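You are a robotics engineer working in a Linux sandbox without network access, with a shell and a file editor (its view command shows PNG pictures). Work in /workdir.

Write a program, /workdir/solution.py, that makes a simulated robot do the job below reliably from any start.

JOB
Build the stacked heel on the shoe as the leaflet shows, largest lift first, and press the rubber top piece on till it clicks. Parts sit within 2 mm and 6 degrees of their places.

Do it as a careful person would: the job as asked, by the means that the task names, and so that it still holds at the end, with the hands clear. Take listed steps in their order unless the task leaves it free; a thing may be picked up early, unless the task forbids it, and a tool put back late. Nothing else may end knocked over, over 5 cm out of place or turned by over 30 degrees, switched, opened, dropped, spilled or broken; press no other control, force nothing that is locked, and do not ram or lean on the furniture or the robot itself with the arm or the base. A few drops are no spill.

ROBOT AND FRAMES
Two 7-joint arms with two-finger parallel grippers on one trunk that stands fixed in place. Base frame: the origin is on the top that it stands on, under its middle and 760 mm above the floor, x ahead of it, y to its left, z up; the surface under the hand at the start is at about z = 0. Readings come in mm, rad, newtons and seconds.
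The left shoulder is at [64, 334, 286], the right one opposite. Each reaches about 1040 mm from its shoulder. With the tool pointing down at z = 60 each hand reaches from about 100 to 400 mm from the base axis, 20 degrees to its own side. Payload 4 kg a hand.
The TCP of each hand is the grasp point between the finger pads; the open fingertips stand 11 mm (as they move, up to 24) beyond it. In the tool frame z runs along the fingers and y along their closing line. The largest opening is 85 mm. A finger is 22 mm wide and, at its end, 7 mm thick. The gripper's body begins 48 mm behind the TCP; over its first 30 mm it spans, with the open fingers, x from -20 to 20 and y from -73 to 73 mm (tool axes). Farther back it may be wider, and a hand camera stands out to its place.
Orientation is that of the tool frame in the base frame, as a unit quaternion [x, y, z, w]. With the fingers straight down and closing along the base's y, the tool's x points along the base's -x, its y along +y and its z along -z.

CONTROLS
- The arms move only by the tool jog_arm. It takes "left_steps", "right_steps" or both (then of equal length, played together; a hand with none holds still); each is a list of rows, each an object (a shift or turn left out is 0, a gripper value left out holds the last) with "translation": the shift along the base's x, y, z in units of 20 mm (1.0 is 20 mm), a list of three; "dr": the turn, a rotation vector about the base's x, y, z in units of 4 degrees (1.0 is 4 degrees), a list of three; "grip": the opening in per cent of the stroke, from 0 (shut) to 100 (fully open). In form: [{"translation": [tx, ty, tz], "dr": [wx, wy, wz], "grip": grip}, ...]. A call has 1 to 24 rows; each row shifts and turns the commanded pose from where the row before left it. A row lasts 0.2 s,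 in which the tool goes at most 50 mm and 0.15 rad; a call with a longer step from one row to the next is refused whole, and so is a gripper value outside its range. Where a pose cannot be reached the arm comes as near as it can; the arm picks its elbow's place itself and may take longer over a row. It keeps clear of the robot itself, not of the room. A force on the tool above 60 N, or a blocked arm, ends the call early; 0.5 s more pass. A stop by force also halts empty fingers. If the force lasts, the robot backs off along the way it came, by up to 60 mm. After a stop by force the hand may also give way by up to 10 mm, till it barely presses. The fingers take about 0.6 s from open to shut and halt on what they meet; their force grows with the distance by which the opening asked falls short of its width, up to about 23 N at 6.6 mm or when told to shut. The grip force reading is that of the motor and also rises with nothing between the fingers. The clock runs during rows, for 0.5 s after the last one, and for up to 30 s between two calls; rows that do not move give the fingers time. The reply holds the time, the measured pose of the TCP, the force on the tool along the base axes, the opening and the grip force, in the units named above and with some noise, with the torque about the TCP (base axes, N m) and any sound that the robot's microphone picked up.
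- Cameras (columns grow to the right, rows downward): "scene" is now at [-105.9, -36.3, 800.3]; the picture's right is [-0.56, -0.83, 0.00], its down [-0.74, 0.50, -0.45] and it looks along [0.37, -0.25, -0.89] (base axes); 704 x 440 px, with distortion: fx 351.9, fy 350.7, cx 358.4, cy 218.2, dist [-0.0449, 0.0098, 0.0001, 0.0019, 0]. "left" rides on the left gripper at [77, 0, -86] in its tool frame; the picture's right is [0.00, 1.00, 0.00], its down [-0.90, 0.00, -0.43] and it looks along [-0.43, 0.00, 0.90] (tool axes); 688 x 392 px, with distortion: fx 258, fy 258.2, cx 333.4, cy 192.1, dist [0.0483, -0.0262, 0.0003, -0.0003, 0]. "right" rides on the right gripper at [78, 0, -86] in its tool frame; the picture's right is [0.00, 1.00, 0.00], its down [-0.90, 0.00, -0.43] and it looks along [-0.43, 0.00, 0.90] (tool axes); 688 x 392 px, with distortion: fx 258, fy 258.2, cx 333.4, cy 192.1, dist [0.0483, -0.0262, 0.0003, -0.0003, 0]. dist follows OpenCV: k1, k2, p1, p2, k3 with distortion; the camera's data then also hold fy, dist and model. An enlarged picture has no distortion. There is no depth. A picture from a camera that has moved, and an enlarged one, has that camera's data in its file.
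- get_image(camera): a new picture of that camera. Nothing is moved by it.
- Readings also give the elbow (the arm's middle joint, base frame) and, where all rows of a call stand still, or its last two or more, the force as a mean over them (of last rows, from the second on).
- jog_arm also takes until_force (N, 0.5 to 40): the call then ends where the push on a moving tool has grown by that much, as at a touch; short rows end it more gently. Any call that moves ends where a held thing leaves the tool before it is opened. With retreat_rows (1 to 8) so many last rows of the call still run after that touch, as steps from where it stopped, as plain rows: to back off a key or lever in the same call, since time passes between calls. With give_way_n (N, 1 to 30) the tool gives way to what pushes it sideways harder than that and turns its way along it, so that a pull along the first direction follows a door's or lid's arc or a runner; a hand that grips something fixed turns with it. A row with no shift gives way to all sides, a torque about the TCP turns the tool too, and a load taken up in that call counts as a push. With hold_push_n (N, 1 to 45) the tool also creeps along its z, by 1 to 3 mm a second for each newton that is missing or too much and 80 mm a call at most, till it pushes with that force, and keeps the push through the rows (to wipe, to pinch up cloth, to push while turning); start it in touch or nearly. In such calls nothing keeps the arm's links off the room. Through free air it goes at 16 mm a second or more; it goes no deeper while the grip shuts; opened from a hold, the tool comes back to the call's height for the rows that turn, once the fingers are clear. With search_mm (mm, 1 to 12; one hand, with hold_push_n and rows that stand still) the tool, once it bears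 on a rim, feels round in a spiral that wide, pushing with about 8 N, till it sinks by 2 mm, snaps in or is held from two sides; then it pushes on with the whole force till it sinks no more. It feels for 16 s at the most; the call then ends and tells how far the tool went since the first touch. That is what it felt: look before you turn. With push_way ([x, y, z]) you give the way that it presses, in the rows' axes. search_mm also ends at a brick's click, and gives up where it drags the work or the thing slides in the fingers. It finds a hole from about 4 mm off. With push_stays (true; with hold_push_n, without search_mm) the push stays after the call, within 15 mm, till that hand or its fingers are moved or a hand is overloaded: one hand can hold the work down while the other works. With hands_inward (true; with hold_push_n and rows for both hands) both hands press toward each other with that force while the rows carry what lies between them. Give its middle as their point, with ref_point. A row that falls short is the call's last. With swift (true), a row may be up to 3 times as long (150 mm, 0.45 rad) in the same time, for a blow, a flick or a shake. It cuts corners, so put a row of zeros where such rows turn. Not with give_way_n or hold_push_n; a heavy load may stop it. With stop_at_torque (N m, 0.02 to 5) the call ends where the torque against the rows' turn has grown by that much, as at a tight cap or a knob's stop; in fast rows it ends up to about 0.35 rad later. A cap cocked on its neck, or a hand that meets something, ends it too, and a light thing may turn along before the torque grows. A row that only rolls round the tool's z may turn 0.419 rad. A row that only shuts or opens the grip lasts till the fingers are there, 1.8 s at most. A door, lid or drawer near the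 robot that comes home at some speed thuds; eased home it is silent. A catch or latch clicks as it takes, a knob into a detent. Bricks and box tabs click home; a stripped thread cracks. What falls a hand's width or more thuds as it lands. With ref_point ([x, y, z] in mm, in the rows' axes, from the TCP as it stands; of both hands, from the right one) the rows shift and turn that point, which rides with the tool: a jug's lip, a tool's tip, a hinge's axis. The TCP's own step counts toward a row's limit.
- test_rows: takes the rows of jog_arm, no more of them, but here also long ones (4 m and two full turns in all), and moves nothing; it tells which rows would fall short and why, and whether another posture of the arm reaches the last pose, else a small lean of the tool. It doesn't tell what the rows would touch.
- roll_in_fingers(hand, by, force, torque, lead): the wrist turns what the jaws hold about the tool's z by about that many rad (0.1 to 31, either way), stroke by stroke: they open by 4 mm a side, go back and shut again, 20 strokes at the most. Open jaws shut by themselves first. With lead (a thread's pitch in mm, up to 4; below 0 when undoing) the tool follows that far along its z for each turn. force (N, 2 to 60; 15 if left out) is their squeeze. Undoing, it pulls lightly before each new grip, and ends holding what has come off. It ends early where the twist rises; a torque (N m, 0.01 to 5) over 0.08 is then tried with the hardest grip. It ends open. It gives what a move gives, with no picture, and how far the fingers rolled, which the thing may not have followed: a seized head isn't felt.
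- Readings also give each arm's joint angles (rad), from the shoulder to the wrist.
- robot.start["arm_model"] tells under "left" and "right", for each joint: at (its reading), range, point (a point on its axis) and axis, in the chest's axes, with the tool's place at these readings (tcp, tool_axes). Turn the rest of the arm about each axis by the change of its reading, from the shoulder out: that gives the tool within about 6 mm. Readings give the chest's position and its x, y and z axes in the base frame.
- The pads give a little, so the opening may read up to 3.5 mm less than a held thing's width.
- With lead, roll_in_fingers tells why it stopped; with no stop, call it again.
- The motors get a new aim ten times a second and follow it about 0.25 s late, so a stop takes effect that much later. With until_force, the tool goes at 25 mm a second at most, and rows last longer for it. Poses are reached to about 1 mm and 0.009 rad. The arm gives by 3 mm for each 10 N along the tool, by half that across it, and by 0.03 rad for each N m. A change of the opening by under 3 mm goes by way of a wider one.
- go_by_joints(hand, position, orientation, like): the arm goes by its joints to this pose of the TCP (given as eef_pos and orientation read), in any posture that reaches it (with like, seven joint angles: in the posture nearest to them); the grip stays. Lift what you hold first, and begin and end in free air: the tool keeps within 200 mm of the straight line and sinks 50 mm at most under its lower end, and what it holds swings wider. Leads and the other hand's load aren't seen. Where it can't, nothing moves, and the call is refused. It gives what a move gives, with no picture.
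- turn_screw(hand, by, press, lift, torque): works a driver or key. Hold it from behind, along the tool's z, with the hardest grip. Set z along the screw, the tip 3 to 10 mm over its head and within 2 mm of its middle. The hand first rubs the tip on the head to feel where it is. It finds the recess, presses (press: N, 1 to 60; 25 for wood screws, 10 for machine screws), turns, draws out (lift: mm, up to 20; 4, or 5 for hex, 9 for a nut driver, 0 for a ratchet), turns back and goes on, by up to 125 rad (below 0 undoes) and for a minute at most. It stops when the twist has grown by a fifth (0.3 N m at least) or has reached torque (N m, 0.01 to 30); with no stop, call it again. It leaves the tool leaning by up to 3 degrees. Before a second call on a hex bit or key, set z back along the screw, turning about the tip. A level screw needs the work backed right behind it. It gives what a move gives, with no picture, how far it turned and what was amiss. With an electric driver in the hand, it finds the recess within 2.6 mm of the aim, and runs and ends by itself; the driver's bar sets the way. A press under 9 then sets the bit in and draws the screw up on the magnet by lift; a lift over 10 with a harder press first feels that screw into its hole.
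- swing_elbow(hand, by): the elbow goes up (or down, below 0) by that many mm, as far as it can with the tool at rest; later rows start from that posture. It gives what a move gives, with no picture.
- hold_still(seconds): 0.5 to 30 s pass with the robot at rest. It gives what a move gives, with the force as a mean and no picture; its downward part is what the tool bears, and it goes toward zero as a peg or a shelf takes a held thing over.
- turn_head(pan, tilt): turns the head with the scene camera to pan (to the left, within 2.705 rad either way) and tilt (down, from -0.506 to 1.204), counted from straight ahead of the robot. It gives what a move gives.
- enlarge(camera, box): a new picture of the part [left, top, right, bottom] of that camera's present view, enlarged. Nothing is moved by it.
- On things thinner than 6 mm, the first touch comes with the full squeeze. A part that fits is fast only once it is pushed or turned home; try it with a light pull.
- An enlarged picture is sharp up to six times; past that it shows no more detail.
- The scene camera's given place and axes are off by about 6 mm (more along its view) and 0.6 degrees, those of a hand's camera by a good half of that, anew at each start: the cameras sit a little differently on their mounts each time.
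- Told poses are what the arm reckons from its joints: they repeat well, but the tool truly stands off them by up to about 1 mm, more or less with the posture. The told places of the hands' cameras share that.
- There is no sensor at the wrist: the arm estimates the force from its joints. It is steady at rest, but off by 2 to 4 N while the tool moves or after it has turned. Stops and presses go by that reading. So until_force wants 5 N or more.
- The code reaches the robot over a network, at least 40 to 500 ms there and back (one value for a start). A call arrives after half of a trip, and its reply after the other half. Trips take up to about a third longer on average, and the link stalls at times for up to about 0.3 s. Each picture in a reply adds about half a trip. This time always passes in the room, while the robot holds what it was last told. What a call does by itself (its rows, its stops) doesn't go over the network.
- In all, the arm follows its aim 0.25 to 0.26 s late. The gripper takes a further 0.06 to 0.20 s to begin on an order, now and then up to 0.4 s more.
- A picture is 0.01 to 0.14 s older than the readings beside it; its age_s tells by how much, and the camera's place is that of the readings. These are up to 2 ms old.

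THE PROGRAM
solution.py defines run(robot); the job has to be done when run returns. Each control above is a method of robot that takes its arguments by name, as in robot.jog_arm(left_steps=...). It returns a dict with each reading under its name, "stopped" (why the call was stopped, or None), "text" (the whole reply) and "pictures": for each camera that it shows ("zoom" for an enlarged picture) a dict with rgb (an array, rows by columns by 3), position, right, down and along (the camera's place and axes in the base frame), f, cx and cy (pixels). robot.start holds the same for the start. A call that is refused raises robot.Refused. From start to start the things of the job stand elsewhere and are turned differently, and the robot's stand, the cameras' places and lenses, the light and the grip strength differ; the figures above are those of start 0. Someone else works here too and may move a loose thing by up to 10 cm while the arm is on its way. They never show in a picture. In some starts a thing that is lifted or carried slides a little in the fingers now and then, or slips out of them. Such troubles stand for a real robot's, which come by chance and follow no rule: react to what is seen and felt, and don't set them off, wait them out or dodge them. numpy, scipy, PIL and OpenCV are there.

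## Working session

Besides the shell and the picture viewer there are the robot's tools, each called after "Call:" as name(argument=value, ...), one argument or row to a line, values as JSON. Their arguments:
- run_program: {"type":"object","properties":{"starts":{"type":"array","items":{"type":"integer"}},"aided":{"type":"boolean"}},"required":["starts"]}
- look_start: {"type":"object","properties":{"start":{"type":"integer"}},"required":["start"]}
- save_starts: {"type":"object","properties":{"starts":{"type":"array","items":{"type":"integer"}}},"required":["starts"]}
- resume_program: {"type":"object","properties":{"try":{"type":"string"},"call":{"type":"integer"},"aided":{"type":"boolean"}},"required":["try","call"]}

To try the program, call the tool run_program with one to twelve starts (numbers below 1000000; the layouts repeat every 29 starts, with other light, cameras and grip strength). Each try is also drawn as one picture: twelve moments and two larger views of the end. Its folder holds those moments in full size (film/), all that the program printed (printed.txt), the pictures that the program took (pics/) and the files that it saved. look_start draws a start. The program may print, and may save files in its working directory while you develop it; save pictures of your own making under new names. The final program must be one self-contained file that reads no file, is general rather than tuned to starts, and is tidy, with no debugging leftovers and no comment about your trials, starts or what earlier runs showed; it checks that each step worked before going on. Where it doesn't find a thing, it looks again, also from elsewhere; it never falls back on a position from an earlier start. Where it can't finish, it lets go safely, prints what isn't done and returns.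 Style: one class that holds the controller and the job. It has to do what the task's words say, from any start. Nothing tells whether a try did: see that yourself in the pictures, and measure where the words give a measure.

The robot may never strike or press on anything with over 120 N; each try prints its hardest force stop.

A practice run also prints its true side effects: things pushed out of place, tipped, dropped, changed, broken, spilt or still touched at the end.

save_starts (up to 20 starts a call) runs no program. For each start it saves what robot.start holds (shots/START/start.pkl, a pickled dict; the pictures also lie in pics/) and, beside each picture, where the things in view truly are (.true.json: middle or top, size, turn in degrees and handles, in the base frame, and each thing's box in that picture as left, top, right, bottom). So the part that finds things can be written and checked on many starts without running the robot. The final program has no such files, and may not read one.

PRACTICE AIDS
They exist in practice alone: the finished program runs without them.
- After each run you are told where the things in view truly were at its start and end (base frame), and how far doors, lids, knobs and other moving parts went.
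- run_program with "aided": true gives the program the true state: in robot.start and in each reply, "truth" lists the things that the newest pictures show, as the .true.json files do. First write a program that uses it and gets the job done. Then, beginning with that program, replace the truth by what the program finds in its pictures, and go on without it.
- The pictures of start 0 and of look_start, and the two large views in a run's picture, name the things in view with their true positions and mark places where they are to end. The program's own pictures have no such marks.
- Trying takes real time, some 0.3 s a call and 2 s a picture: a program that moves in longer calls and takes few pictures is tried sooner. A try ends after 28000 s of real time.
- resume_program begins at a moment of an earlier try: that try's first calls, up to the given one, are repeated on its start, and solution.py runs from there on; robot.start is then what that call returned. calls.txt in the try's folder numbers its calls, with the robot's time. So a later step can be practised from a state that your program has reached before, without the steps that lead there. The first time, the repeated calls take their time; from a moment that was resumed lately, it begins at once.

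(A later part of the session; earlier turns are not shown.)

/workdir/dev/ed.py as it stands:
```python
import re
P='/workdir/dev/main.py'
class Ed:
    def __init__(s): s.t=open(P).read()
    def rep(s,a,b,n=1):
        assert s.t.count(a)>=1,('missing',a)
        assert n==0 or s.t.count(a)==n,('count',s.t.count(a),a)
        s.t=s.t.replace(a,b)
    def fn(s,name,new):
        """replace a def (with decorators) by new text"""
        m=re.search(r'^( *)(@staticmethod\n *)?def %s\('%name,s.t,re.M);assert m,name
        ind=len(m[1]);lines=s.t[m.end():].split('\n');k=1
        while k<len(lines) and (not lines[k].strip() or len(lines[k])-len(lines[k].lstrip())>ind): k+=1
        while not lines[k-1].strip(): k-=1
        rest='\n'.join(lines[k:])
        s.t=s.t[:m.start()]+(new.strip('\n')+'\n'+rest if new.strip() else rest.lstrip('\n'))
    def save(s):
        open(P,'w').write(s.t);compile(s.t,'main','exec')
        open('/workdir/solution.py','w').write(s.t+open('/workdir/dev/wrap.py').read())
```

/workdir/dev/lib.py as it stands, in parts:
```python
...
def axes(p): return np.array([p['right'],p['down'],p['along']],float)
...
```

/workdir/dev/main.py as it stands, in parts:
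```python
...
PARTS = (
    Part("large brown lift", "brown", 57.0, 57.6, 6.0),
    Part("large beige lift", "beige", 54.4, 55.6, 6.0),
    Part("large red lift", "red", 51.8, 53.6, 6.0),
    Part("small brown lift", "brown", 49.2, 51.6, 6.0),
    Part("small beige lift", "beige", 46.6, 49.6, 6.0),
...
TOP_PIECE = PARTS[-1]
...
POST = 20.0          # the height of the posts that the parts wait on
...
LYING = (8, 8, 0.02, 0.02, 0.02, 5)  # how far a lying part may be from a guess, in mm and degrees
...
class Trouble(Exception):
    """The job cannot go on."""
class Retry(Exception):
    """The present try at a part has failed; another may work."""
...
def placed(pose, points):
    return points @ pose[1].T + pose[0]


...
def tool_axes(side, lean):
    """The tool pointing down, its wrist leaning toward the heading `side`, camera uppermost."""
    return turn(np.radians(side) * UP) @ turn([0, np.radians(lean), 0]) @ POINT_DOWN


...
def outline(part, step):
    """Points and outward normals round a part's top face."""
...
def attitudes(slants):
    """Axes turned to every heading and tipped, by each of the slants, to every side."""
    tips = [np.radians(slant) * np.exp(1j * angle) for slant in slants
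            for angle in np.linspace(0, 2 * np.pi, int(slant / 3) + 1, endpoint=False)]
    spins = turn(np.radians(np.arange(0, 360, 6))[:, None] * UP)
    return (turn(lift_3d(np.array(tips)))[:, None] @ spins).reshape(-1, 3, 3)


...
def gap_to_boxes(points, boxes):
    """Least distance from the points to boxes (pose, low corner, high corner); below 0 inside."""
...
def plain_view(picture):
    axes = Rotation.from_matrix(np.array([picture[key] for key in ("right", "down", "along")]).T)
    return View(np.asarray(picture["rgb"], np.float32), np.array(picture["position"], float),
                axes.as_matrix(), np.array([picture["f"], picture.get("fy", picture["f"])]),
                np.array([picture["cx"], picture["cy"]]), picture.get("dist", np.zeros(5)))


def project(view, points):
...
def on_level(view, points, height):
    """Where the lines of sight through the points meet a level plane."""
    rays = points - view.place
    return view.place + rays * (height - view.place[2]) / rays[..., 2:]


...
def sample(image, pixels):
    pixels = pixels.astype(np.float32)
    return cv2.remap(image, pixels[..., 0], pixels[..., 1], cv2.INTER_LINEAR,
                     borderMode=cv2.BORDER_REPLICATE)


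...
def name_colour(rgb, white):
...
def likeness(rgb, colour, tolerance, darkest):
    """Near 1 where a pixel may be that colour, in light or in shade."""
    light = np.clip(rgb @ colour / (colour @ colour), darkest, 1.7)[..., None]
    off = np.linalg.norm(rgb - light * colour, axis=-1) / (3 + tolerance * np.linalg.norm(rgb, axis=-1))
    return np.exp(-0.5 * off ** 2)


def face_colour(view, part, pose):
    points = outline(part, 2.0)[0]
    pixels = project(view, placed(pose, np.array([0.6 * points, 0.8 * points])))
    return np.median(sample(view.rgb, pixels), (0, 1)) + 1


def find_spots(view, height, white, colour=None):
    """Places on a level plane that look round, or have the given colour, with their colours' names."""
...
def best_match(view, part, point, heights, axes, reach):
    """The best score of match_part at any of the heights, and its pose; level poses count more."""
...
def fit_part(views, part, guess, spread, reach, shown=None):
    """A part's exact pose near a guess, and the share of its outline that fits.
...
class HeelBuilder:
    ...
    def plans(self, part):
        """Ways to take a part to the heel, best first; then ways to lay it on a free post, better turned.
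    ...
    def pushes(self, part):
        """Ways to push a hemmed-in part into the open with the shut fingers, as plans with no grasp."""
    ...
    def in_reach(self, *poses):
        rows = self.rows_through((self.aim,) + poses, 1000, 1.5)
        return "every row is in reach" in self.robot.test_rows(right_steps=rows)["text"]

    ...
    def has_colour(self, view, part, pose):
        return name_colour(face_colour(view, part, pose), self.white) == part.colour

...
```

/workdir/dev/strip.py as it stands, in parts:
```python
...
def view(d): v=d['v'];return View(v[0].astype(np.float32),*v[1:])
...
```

View /workdir/dev/m1.png

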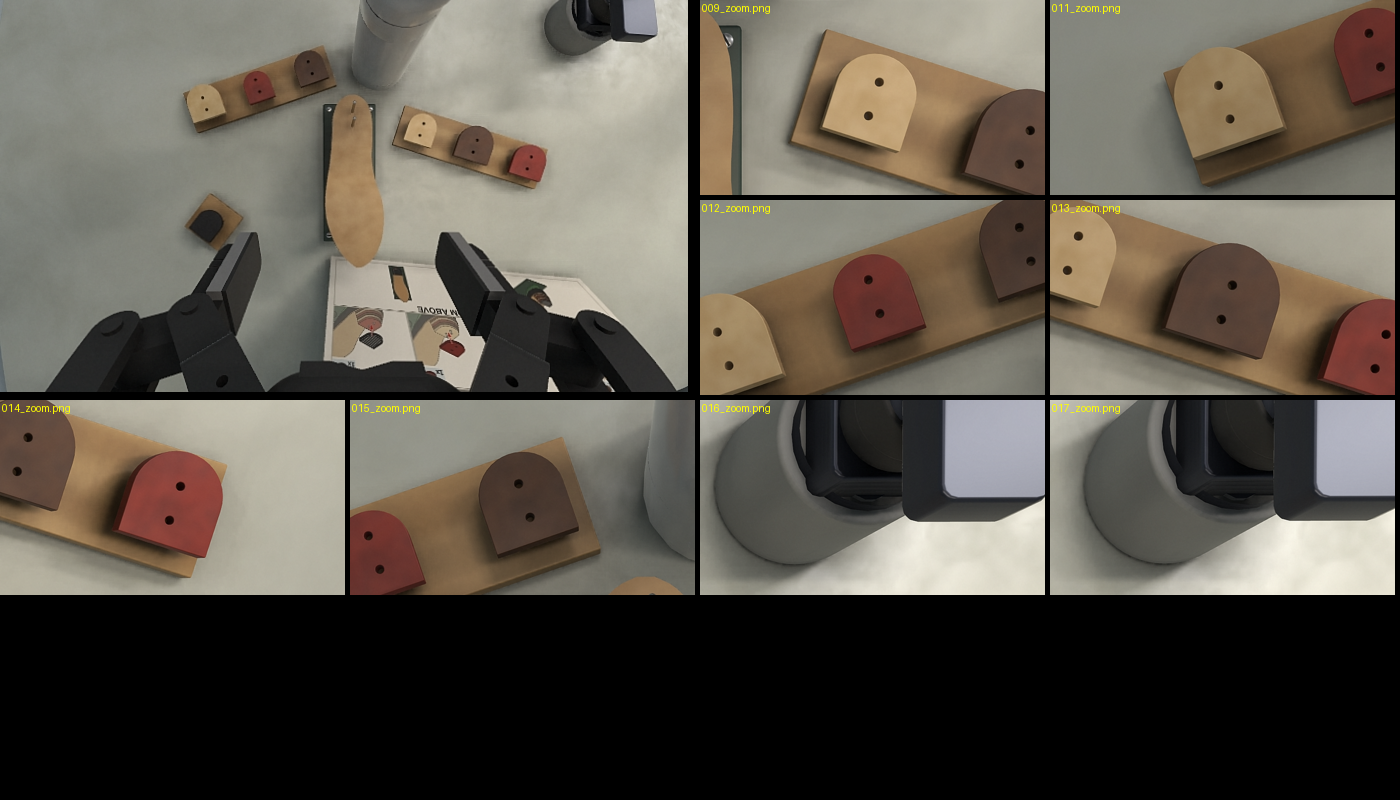

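```bash
cd /workdir/dev; cat > t17.py <<'EOF'
import sys,json,glob,numpy as np
from PIL import Image
import main as M
from main import *
def load(f):
    d=json.load(open(f[:-4]+'.json'));d['rgb']=np.array(Image.open(f).convert('RGB'));return plain_view(d)
def stats(v,part,pose):
    pts,nor=outline(part,2.0)
    col=face_colour(v,part,pose)
    ins=sample(v.rgb,project(v,placed(pose,np.array([k*pts for k in (0.2,0.55,0.7,0.85)]))))
    out=sample(v.rgb,project(v,placed(pose,np.array([pts+k*nor for k in (3,6)]))))
    return likeness(ins,col,0.05,0.7).mean(), (np.abs(ins.sum(2)/col.sum()-1)<0.2).mean()
for run in sys.argv[1:]:
    P='/workdir/runs/%s/pics/'%run
    v=load(sorted(f for f in glob.glob(P+'*_right.png') if '000_' not in f)[0])
    white=np.median(v.rgb[:196].reshape(-1,3),0)
    spots=find_spots(v,26,white)
    print(run)
    sc=[(best_match(v,TOP_PIECE,s,[s[2]],attitudes([0]),9)[0],s) for s,c in spots if c=='black']
    print('  black',[(round(a,2),np.round(s[:2]).tolist()) for a,s in sorted(sc,key=first,reverse=True)[:5]])
    for f in sorted(glob.glob(P+'*_zoom.png'))[1:10]:
        z=load(f)
        if np.linalg.norm(z.place-v.place)>2: continue
        h,w=z.rgb.shape[:2]
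        ray=z.axes@np.r_[(np.array([w,h])/2-z.centre)/z.focal,1]
        pt=on_level(z,z.place+ray,26)
        fits=[]
        for part in PARTS:
            _,rough=best_match(z,part,pt,[POST+part.thick],attitudes([0]),12)
            pose,share=fit_part([z],part,rough,LYING,4)
            if name_colour(face_colour(z,part,pose),white)==part.colour: fits.append((share,part,pose))
        if not fits: print('  ',f[-12:],'none');continue
        s,part,pose=max(fits,key=first)
        print('  ',f[-12:],part.name,round(s,2),np.round(pose[0]),np.round(stats(z,part,pose),2))
EOF
python t17.py 017_start106 017_start100 017_start101 017_start104 017_start108
```

```text
017_start106
  black [(np.float64(0.93), [334.0, -602.0]), (np.float64(0.63), [17.0, 25.0]), (np.float64(0.62), [1.0, 13.0]), (np.float64(0.62), [-14.0, 15.0]), (np.float64(0.58), [495.0, -37.0])]
   009_zoom.png small beige lift 0.95 [ 180. -257.   26.] [0.99 1.  ]
   011_zoom.png large beige lift 0.99 [ 139. -605.   26.] [0.99 1.  ]
   012_zoom.png small red lift 0.99 [ 110. -521.   26.] [0.97 1.  ]
   013_zoom.png large brown lift 1.0 [ 207. -172.   26.] [0.99 1.  ]
   014_zoom.png large red lift 0.99 [234. -87.  26.] [0.97 1.  ]
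   015_zoom.png small brown lift 1.0 [  81. -437.   26.] [0.99 1.  ]
   016_zoom.png rubber top piece 0.42 [15. 22. 27.] [0.64 0.41]
   017_zoom.png rubber top piece 0.44 [15. 21. 27.] [0.66 0.41]
017_start100
  black [(np.float64(0.88), [340.0, -550.0]), (np.float64(0.63), [154.0, -368.0]), (np.float64(0.58), [334.0, -329.0]), (np.float64(0.54), [337.0, -359.0]), (np.float64(0.54), [480.0, -742.0])]
   010_zoom.png none
   012_zoom.png large brown lift 0.99 [179. -85.  26.] [0.98 1.  ]
   013_zoom.png large beige lift 0.86 [ 183. -628.   26.] [0.99 1.  ]
   014_zoom.png rubber top piece 0.89 [ 338. -550.   27.] [0.99 0.93]
   016_zoom.png small beige lift 1.0 [ 149. -170.   26.] [0.99 1.  ]
   017_zoom.png large red lift 0.3 [217. -19.  26.] [0.16 0.12]
   018_zoom.png small red lift 1.0 [ 189. -537.   26.] [0.98 1.  ]
   019_zoom.png small brown lift 0.98 [ 196. -446.   26.] [0.99 1.  ]
017_start101
  black [(np.float64(0.9), [325.0, -663.0]), (np.float64(0.65), [234.0, 130.0]), (np.float64(0.6), [452.0, -87.0]), (np.float64(0.6), [-1.0, 19.0]), (np.float64(0.55), [377.0, -220.0])]
   009_zoom.png small beige lift 0.82 [ 264. -323.   26.] [0.99 1.  ]
   010_zoom.png rubber top piece 0.97 [ 321. -664.   27.] [0.98 1.  ]
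   011_zoom.png large beige lift 0.98 [ 154. -743.   26.] [0.98 1.  ]
   012_zoom.png large red lift 0.97 [ 201. -152.   26.] [0.98 1.  ]
   014_zoom.png large brown lift 1.0 [ 233. -237.   26.] [0.98 1.  ]
   015_zoom.png small red lift 0.98 [ 112. -663.   26.] [0.96 1.  ]
   016_zoom.png small brown lift 0.87 [  70. -582.   26.] [0.97 1.  ]
017_start104
  black [(np.float64(0.84), [430.0, -523.0]), (np.float64(0.6), [8.0, 7.0]), (np.float64(0.56), [-8.0, 5.0]), (np.float64(0.56), [-6.0, 17.0]), (np.float64(0.54), [515.0, -12.0])]
   009_zoom.png small beige lift 0.98 [ 128. -225.   26.] [0.99 1.  ]
   011_zoom.png large beige lift 0.95 [ 147. -620.   26.] [0.99 1.  ]
   012_zoom.png large red lift 0.99 [178. -54.  26.] [0.97 1.  ]
   013_zoom.png large brown lift 1.0 [ 154. -139.   26.] [0.99 1.  ]
   014_zoom.png rubber top piece 0.81 [ 433. -525.   27.] [0.99 0.98]
   015_zoom.png small red lift 1.0 [ 169. -534.   26.] [0.97 1.  ]
   016_zoom.png small brown lift 0.8 [ 192. -447.   26.] [0.99 1.  ]
017_start108
  black [(np.float64(0.93), [280.0, -590.0]), (np.float64(0.62), [-1.0, 24.0]), (np.float64(0.55), [-9.0, 39.0]), (np.float64(0.53), [379.0, -218.0]), (np.float64(0.53), [378.0, -577.0])]
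   008_zoom.png small beige lift 0.96 [ 322. -239.   26.] [0.99 1.  ]
   009_zoom.png rubber top piece 0.88 [ 279. -590.   27.] [0.99 0.99]
   011_zoom.png large red lift 1.0 [238. -75.  26.] [0.98 1.  ]
   012_zoom.png large brown lift 1.0 [ 280. -157.   26.] [0.98 1.  ]
   013_zoom.png large beige lift 0.99 [ 125. -720.   26.] [0.99 1.  ]
   014_zoom.png small red lift 1.0 [ 123. -629.   26.] [0.97 1.  ]
   015_zoom.png small brown lift 1.0 [ 122. -538.   26.] [0.99 1.  ]
```

```bash
cd /workdir/dev; cat > t18.py <<'EOF'
import sys,json,glob,numpy as np
from multiprocessing import Pool
from PIL import Image
from main import *
def load(f):
    d=json.load(open(f[:-4]+'.json'));d['rgb']=np.array(Image.open(f).convert('RGB'));return plain_view(d)
def one(P):
    fs=[f for f in sorted(glob.glob(P+'/pics/*_right.png')) if '000_' not in f]
    if not fs: return ''
    v=load(fs[0])
    if np.linalg.norm(v.place-[276,-400,446])>15: return ''
    white=np.median(v.rgb[:196].reshape(-1,3),0)
    spots=find_spots(v,26,white)
    out=P[-13:]
    for col,n in (('black',1),('brown',2),('beige',2),('red',2)):
        sc=sorted([(max(best_match(v,p,s,[s[2]],attitudes([0]),9)[0] for p in PARTS if p.colour==col),s) for s,c in spots if c==col],key=first,reverse=True)
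        k=[]
        for a,s in sc:
            if all(np.linalg.norm(s-o)>30 for _,o in k): k.append((a,s))
        out+='  %s %s | %s'%(col,' '.join('%.2f'%a for a,_ in k[:n]),' '.join('%.2f@%d,%d'%(a,*s[:2]) for a,s in k[n:n+1]).ljust(14))
    return out
with Pool(8) as p:
    for r in p.map(one,sorted(glob.glob('/workdir/runs/01[0-9]_*'))):
        if r: print(r)
EOF
nproc; time python t18.py
```

```text
2
ns/010_start0  black 0.90 | 0.59@504,-32    brown 0.87 0.73 | 0.61@157,-55    beige 0.95 0.89 | 0.65@423,92     red 0.87 0.81 |               
ns/010_start2  black 0.92 | 0.64@12,4       brown 0.84 0.78 | 0.74@444,-33    beige 0.93 0.89 | 0.68@566,92     red 0.86 0.84 |               
ns/010_start5  black 0.91 | 0.69@13,26      brown 0.90 0.88 | 0.58@193,-129   beige 0.91 0.86 | 0.57@551,-280   red 0.91 0.85 |               
ns/010_start6  black 0.94 | 0.66@19,21      brown 0.85 0.83 | 0.61@184,-40    beige 0.91 0.91 | 0.72@454,-5     red 0.85 0.80 | 0.53@484,28   
ns/010_start7  black 0.88 | 0.60@-4,21      brown 0.88 0.75 | 0.61@193,-80    beige 0.94 0.86 | 0.56@412,126    red 0.87 0.75 |               
s/011_start14  black 0.85 | 0.64@450,-84    brown 0.86 0.76 | 0.55@206,-184   beige 0.91 0.87 | 0.55@497,-227   red 0.86 0.83 | 0.45@566,-245 
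s/011_start22  black 0.93 | 0.59@526,-38    brown 0.84 0.79 | 0.62@566,-201   beige 0.95 0.80 | 0.51@216,-432   red 0.85 0.76 |               
s/011_start27  black 0.92 | 0.60@496,-53    brown 0.86 0.79 | 0.62@386,138    beige 0.91 0.91 | 0.59@402,-115   red 0.88 0.80 |               
ns/011_start3  black 0.60 | 0.56@503,-724   brown 0.86 0.75 | 0.60@406,-148   beige 0.92 0.89 | 0.64@457,86     red 0.87 0.79 |               
ns/011_start9  black 0.92 | 0.68@16,1       brown 0.89 0.82 | 0.57@0,5        beige 0.93 0.88 | 0.63@536,48     red 0.86 0.85 |               
ns/012_start0  black 0.90 | 0.58@505,-31    brown 0.86 0.74 | 0.59@157,-56    beige 0.94 0.88 | 0.63@422,92     red 0.87 0.81 |               
ns/012_start1  black 0.93 | 0.54@522,-46    brown 0.85 0.82 | 0.62@184,-90    beige 0.94 0.89 | 0.63@470,62     red 0.86 0.80 | 0.43@456,-20  
s/012_start10  black 0.92 | 0.66@389,-14    brown 0.88 0.87 | 0.65@530,-227   beige 0.93 0.87 | 0.63@420,7      red 0.87 0.87 |               
s/012_start11  black 0.93 | 0.64@12,15      brown 0.87 0.78 | 0.64@448,-112   beige 0.95 0.87 | 0.56@366,124    red 0.88 0.85 | 0.55@463,44   
ns/012_start2  black 0.92 | 0.64@494,-91    brown 0.84 0.77 | 0.71@444,-34    beige 0.94 0.89 | 0.69@566,92     red 0.87 0.85 |               
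ns/012_start8  black 0.93 | 0.69@14,19      brown 0.89 0.84 | 0.59@179,-48    beige 0.93 0.88 | 0.62@500,72     red 0.89 0.83 |               
s/013_start10  black 0.92 | 0.66@-4,12      brown 0.89 0.86 | 0.62@529,-225   beige 0.93 0.88 | 0.63@420,8      red 0.89 0.86 |               
s/013_start12  black 0.94 | 0.70@347,-306   brown 0.90 0.81 | 0.58@507,114    beige 0.93 0.89 | 0.56@154,-259   red 0.93 0.82 |               
s/013_start15  black 0.91 | 0.68@338,-304   brown 0.89 0.67 | 0.63@433,-57    beige 0.96 0.94 | 0.57@434,-89    red 0.87 0.80 | 0.55@260,51   
ns/013_start2  black 0.92 | 0.66@11,1       brown 0.84 0.81 | 0.72@446,-32    beige 0.93 0.89 | 0.67@565,90     red 0.86 0.85 |               
s/013_start23  black 0.65 | 0.53@385,-564   brown 0.84 0.82 | 0.60@207,-90    beige 0.93 0.87 | 0.63@396,111    red 0.87 0.80 |               
s/014_start15  black 0.91 | 0.67@339,-304   brown 0.88 0.70 | 0.56@432,-57    beige 0.95 0.94 | 0.62@440,-70    red 0.87 0.78 | 0.58@260,52   
s/014_start16  black 0.94 | 0.63@484,44     brown 0.90 0.87 | 0.59@248,-30    beige 0.94 0.88 | 0.53@204,-321   red 0.91 0.88 |               
s/014_start17  black 0.91 | 0.64@507,-100   brown 0.77 0.69 | 0.60@175,-91    beige 0.93 0.89 | 0.62@405,-104   red 0.85 0.79 |               
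s/014_start19  black 0.91 | 0.63@-1,14      brown 0.86 0.83 | 0.59@221,-120   beige 0.94 0.90 | 0.58@463,-70    red 0.87 0.86 | 0.53@529,-211 
s/014_start20  black 0.92 | 0.54@367,-555   brown 0.89 0.75 | 0.60@431,-68    beige 0.94 0.91 | 0.64@434,-87    red 0.89 0.84 | 0.58@183,-24  
s/014_start21  black 0.93 | 0.59@10,18      brown 0.89 0.86 | 0.57@246,-113   beige 0.92 0.85 | 0.57@211,-433   red 0.90 0.85 |               
s/014_start24  black 0.91 | 0.65@13,5       brown 0.84 0.81 | 0.58@558,55     beige 0.94 0.89 | 0.63@413,-159   red 0.89 0.83 |               
s/014_start25  black 0.91 | 0.68@8,12       brown 0.85 0.85 | 0.57@198,-258   beige 0.93 0.86 | 0.59@515,-284   red 0.87 0.86 |               
s/014_start26  black 0.92 | 0.60@3,14       brown 0.87 0.77 | 0.61@208,-155   beige 0.96 0.90 | 0.59@445,-60    red 0.89 0.81 |               
s/014_start28  black 0.94 | 0.62@0,9        brown 0.83 0.81 | 0.58@136,-56    beige 0.93 0.88 | 0.65@399,126    red 0.85 0.85 |               
ns/014_start5  black 0.91 | 0.66@12,25      brown 0.89 0.89 | 0.59@193,-130   beige 0.90 0.84 | 0.55@552,-281   red 0.91 0.86 |               
ns/014_start7  black 0.90 | 0.60@-5,21      brown 0.87 0.69 | 0.59@194,-81    beige 0.93 0.86 | 0.58@409,124    red 0.87 0.78 |               
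s/015_start12  black 0.93 | 0.69@347,-307   brown 0.91 0.81 | 0.56@499,113    beige 0.93 0.89 | 0.57@155,-259   red 0.92 0.82 |               
s/015_start15  black 0.91 | 0.67@339,-304   brown 0.88 0.70 | 0.57@432,-57    beige 0.96 0.94 | 0.61@440,-70    red 0.87 0.78 | 0.57@260,51   
s/015_start23  black 0.62 | 0.54@387,-564   brown 0.86 0.81 | 0.61@206,-90    beige 0.93 0.87 | 0.63@396,113    red 0.89 0.79 |               
ns/015_start8  black 0.93 | 0.69@15,13      brown 0.89 0.84 | 0.59@179,-48    beige 0.93 0.88 | 0.65@467,-60    red 0.90 0.84 |               
s/016_start15  black 0.91 | 0.68@338,-306   brown 0.87 0.72 | 0.63@433,-57    beige 0.96 0.93 | 0.55@151,-257   red 0.87 0.80 | 0.57@260,51   
s/016_start19  black 0.92 | 0.59@451,-105   brown 0.86 0.82 | 0.59@221,-121   beige 0.94 0.89 | 0.62@464,-70    red 0.87 0.86 | 0.41@541,-218 
s/016_start23  black 0.64 | 0.54@484,-95    brown 0.87 0.83 | 0.62@206,-90    beige 0.93 0.87 | 0.63@396,112    red 0.90 0.79 |               
/017_start101  black 0.90 | 0.65@234,129    brown 0.84 0.80 | 0.55@205,-185   beige 0.92 0.88 | 0.59@461,-70    red 0.84 0.83 |               
/017_start102  black 0.88 | 0.68@346,-309   brown 0.89 0.74 | 0.56@434,-60    beige 0.94 0.94 | 0.62@442,-73    red 0.89 0.81 | 0.60@260,46   
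/017_start103  black 0.93 | 0.64@-3,12      brown 0.86 0.82 | 0.61@243,-32    beige 0.94 0.88 | 0.53@532,-213   red 0.88 0.83 |               
/017_start104  black 0.84 | 0.60@8,6        brown 0.86 0.80 | 0.60@170,-85    beige 0.93 0.88 | 0.62@406,-95    red 0.87 0.82 |               
/017_start105  black 0.64 | 0.63@356,-553   brown 0.84 0.83 | 0.59@213,-52    beige 0.91 0.83 | 0.59@420,-3     red 0.86 0.85 |               
/017_start106  black 0.93 | 0.63@16,25      brown 0.86 0.82 | 0.61@223,-118   beige 0.94 0.89 | 0.59@527,-385   red 0.87 0.87 | 0.49@535,-211 
/017_start107  black 0.90 | 0.62@18,5       brown 0.82 0.75 | 0.60@441,137    beige 0.92 0.88 | 0.61@434,-99    red 0.84 0.78 |               
/017_start108  black 0.93 | 0.62@0,24       brown 0.89 0.81 | 0.55@566,-365   beige 0.94 0.86 | 0.60@566,-242   red 0.90 0.84 |               
/017_start109  black 0.88 | 0.63@12,15      brown 0.85 0.83 | 0.63@561,-195   beige 0.95 0.83 | 0.53@222,-679   red 0.87 0.83 |               
real	0m48.087s
user	1m30.084s
sys	0m3.501s
```

```bash
cd /workdir/runs; for f in 01[1-6]*/log.txt; do n=$(grep -c "^in_reach.*False" $f); [ $n -gt 0 ] && echo $f $n; done; for d in 017*; do echo $d $(grep -c test_rows $d/calls.txt); done
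cd /workdir/dev; cat > t19.py <<'EOF'
import sys,json,glob,numpy as np,cv2
from PIL import Image
from main import *
def load(f):
    d=json.load(open(f[:-4]+'.json'));d['rgb']=np.array(Image.open(f).convert('RGB'));return plain_view(d)
v=load('/workdir/runs/017_start106/pics/008_right.png')
seen=(np.array([310,-400,335.]),tool_axes(0,25))
O=(np.zeros(3),np.eye(3))
sets=[[(seen, [-40, -76, -150], [28, 76, -40]),(seen, [-14, 38, -60], [14, 68, 12]),(seen, [-14, -68, -60], [14, -38, 12])],
      [(seen, [-22, -76, -150], [28, 76, -40]),(seen, [-12, 41, -60], [12, 56, 12]),(seen, [-12, -56, -60], [12, -41, 12]),(O,[-130,-55,0],[55,55,900])]]
ims=[]
for boxes in sets:
    im=v.rgb.astype(np.uint8).copy()
    for x in range(-60,620,10):
        for y in range(-950,150,10):
            p=np.array([x,y,26.])
            if gap_to_boxes(np.linspace(v.place,p,150),boxes)<=0:
                cv2.circle(im,tuple(np.rint(project(v,p)).astype(int).tolist()),0,(255,255,0),1)
    ims.append(im)
Image.fromarray(np.vstack(ims)).resize((1032,1176)).save('m1.png')
EOF
python t19.py
```

```text
011_start9/log.txt 3
012_start11/log.txt 3
012_start2/log.txt 10
012_start8/log.txt 4
013_start13/log.txt 2
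013_start2/log.txt 1
015_start12/log.txt 1
015_start23/log.txt 1
016_start19/log.txt 1
017_start100 7
017_start101 7
017_start102 7
017_start103 7
017_start104 7
017_start105 7
017_start106 71
017_start107 7
017_start108 7
017_start109 9
```

View /workdir/dev/m1.png

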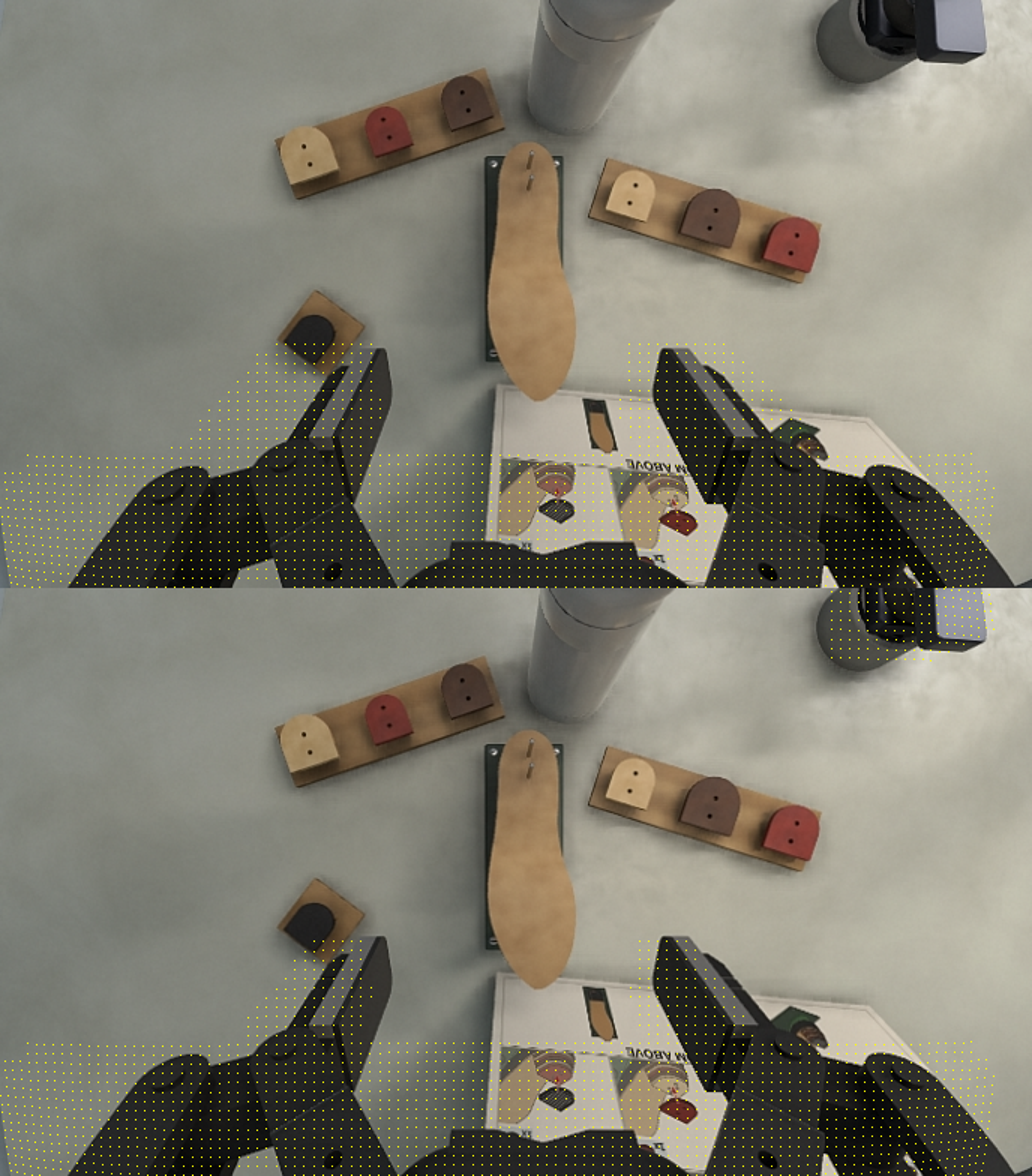

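```bash
cd /workdir/dev; cat > edit6.py <<'EOF'
from ed import Ed
e=Ed()
e.rep("from itertools import chain, product","from itertools import chain, islice, product")
e.rep('''STROKE = 85.0
''','''BASE = (np.zeros(3), np.eye(3))
TRUNK = (BASE, [-130, -55, 0], [55, 55, 900])  # a box round the robot's own column
STROKE = 85.0
''')
e.rep('''        boxes = [((np.zeros(3), np.eye(3)), [-2000, -2000, -100], [2000, 2000, 0]), *self.leaflet,
''','''        boxes = [(BASE, [-2000, -2000, -100], [2000, 2000, 0]), TRUNK, *self.leaflet,
''')
e.rep('''        link, points, axes = (np.zeros(3), np.eye(3)), [], []
''','''        link, points, axes = BASE, [], []
''')
e.rep('''        """Whether what is seen at this point is neither the hand, nor the leaflet, nor a known part."""
        hand = [(self.seen, [-40, -76, -150], [28, 76, -40]),
                (self.seen, [-14, 38, -60], [14, 68, 12]),
                (self.seen, [-14, -68, -60], [14, -38, 12])]
''','''        """Whether what is seen at this point is neither the robot, nor the leaflet, nor a known part."""
        robot = [TRUNK, (self.seen, [-40, -76, -150], [28, 76, -40]),
                 (self.seen, [-12, 41, -60], [12, 57, 12]), (self.seen, [-12, -57, -60], [12, -41, 12])]
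''')
e.rep("150), hand + self.leaflet)","150), robot + self.leaflet)")
e.fn('face_colour','''
def face_samples(view, part, pose):
    points = outline(part, 2.0)[0]
    return sample(view.rgb, project(view, placed(pose, np.array([0.6 * points, 0.8 * points])))) + 1


def face_colour(view, part, pose):
    return np.median(face_samples(view, part, pose), (0, 1))


def is_plain(view, part, pose):
    """Whether what would be the part's face is about equally bright all over."""
    light = face_samples(view, part, pose).mean(2) + 10
    return np.mean(np.abs(light / np.median(light) - 1) < 0.2) > 0.75
''')
e.rep('''        if share > 0.68 and self.has_colour(view, part, pose):
''','''        if share > 0.68 and self.has_colour(view, part, pose) and is_plain(view, part, pose):
''')
e.rep('''        ways = [self.plans(part), self.pushes(part)]
''','''        ways = [islice(self.plans(part), 15), islice(self.pushes(part), 10)]
''')
e.rep('''        raise Trouble(f"no grasp reaches the {part.name}")
''','''        if self.places.pop(part) is self.posts.get(part):
            raise Retry("what was taken for it from afar is out of reach")
        raise Trouble(f"no grasp reaches the {part.name}")
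''')
e.save()
EOF
python edit6.py; awk 'length>110 {print FILENAME": "FNR": "length}' main.py
cat > t20.py <<'EOF'
import sys,json,glob,numpy as np
from multiprocessing import Pool
from PIL import Image
from main import *
def load(f):
    d=json.load(open(f[:-4]+'.json'));d['rgb']=np.array(Image.open(f).convert('RGB'));return plain_view(d)
def one(P):
    P+='/pics/'
    fs=sorted(f for f in glob.glob(P+'*_right.png') if '000_' not in f)
    v=load(fs[0]);white=np.median(v.rgb[:196].reshape(-1,3),0);out=P[-18:-6]
    for f in sorted(glob.glob(P+'*_zoom.png'))[1:11]:
        z=load(f)
        if abs(z.place[2]-446)>8: continue
        h,w=z.rgb.shape[:2]
        pt=on_level(z,z.place+z.axes@np.r_[(np.array([w,h])/2-z.centre)/z.focal,1],26)
        fits=[]
        for part in PARTS:
            _,rough=best_match(z,part,pt,[POST+part.thick],attitudes([0]),12)
            if name_colour(face_colour(z,part,rough),white)!=part.colour: continue
            pose,share=fit_part([z],part,rough,LYING,4);fits.append((share,part,pose))
        if not fits: continue
        s,part,pose=max(fits,key=first)
        l=face_samples(z,part,pose).mean(2)+10
        out+=' %s %.2f/%.2f'%(part.colour[:3],s,np.mean(np.abs(l/np.median(l)-1)<0.2))
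    return out
with Pool(2) as p:
    for r in p.map(one,sorted(glob.glob('/workdir/runs/01[47]_*'))): print(r)
EOF
time python t20.py
```

```text
/014_start15 bei 0.98/1.00 bei 0.98/1.00 bla 0.99/0.99 bro 0.90/1.00 red 0.96/1.00 red 0.91/1.00 bro 0.97/1.00
/014_start16 bla 1.00/0.99 bei 0.96/1.00 red 0.97/1.00 bro 1.00/1.00 bro 0.91/1.00 bei 1.00/1.00 red 1.00/1.00
/014_start17 bei 0.96/1.00 bla 0.98/1.00 bei 0.93/1.00 red 0.99/1.00 bro 1.00/1.00 red 0.91/1.00 bro 0.89/1.00
/014_start19 bei 0.89/1.00 bla 0.87/1.00 bei 1.00/1.00 red 0.99/1.00 red 0.96/1.00 bro 1.00/1.00 bro 0.99/1.00
/014_start20 bei 0.96/1.00 bla 1.00/1.00 bei 0.99/1.00 bro 1.00/1.00 red 0.99/1.00 red 0.86/1.00 bro 0.80/1.00
/014_start21 bla 0.99/1.00 bei 0.93/1.00 red 1.00/1.00 bro 1.00/1.00 bei 0.99/1.00 bro 1.00/1.00 red 0.99/1.00
/014_start24 bei 0.97/1.00 bla 1.00/1.00 bei 1.00/1.00 red 0.99/1.00 bro 1.00/1.00 red 0.95/1.00 bro 0.84/1.00
/014_start25 bei 1.00/1.00 red 0.99/1.00 bei 0.99/1.00 red 0.88/1.00 bro 1.00/1.00 bro 0.95/1.00 bla 0.46/0.69 bla 0.54/0.67 bla 0.26/0.34 bla 0.50/0.67
/014_start26 bei 0.81/1.00 bla 1.00/1.00 bei 0.99/1.00 red 0.99/1.00 bro 0.98/1.00 red 0.98/1.00 bro 0.94/1.00
/014_start28 bla 1.00/1.00 bei 0.96/1.00 bei 1.00/1.00 red 0.98/1.00 red 1.00/1.00 bro 0.99/1.00 bro 0.88/1.00
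s/014_start5 bei 0.95/1.00 red 0.99/1.00 bro 0.88/1.00 bro 0.97/1.00 red 1.00/1.00 bei 1.00/1.00 bla 0.42/0.50 bla 0.52/0.52 bla 0.91/1.00
s/014_start7 bei 0.96/1.00 bla 0.99/1.00 bro 1.00/1.00 bei 1.00/1.00 red 1.00/1.00 red 0.79/1.00 bro 0.98/1.00
017_start100 bro 0.99/1.00 bei 0.86/1.00 bla 0.89/0.95 bei 1.00/1.00 red 0.30/0.26 red 1.00/1.00 bro 0.98/1.00
017_start101 bei 0.82/1.00 bla 0.97/1.00 bei 0.98/1.00 red 0.97/1.00 bro 1.00/1.00 red 0.98/1.00 bro 0.87/1.00
017_start102 bei 0.98/1.00 bei 0.98/1.00 bla 0.97/1.00 bro 0.93/1.00 red 0.98/1.00 red 0.91/1.00 bro 0.99/1.00
017_start103 bei 0.95/1.00 bla 1.00/1.00 red 0.94/1.00 bei 1.00/1.00 bro 1.00/1.00 red 1.00/1.00 bro 0.93/1.00
017_start104 bei 0.98/1.00 bei 0.95/1.00 red 0.99/1.00 bro 1.00/1.00 bla 0.81/1.00 red 1.00/1.00 bro 0.80/1.00
017_start105 bei 0.97/1.00 red 0.99/1.00 red 1.00/1.00 bei 1.00/1.00 bro 0.91/1.00 bro 1.00/1.00 bla 0.24/0.26 bla 0.91/1.00
017_start106 bei 0.95/1.00 bei 0.99/1.00 red 0.99/1.00 bro 1.00/1.00 red 0.99/1.00 bro 1.00/1.00 bla 0.42/0.63 bla 0.44/0.62
017_start107 bei 0.95/1.00 bei 1.00/1.00 red 0.99/1.00 bro 1.00/1.00 red 0.94/1.00 bro 0.99/1.00 bla 0.49/0.56 bla 0.40/0.58 bla 1.00/1.00
017_start108 bei 0.96/1.00 bla 0.88/1.00 red 1.00/1.00 bro 1.00/1.00 bei 0.99/1.00 red 1.00/1.00 bro 1.00/1.00
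017_start109 bei 1.00/1.00 red 0.99/1.00 bro 0.95/1.00 red 1.00/1.00 bro 0.99/1.00 bei 0.99/1.00 bla 0.42/0.62 bla 1.00/1.00
real	0m43.804s
user	1m22.123s
sys	0m3.048s
```

```bash
cd /workdir/dev; python - <<'EOF'
from ed import Ed
e=Ed()
e.rep("< 0.2) > 0.75","< 0.2) > 0.83")
e.save()
EOF
cp main.py ../solution.py
```

```text
(no output)
```

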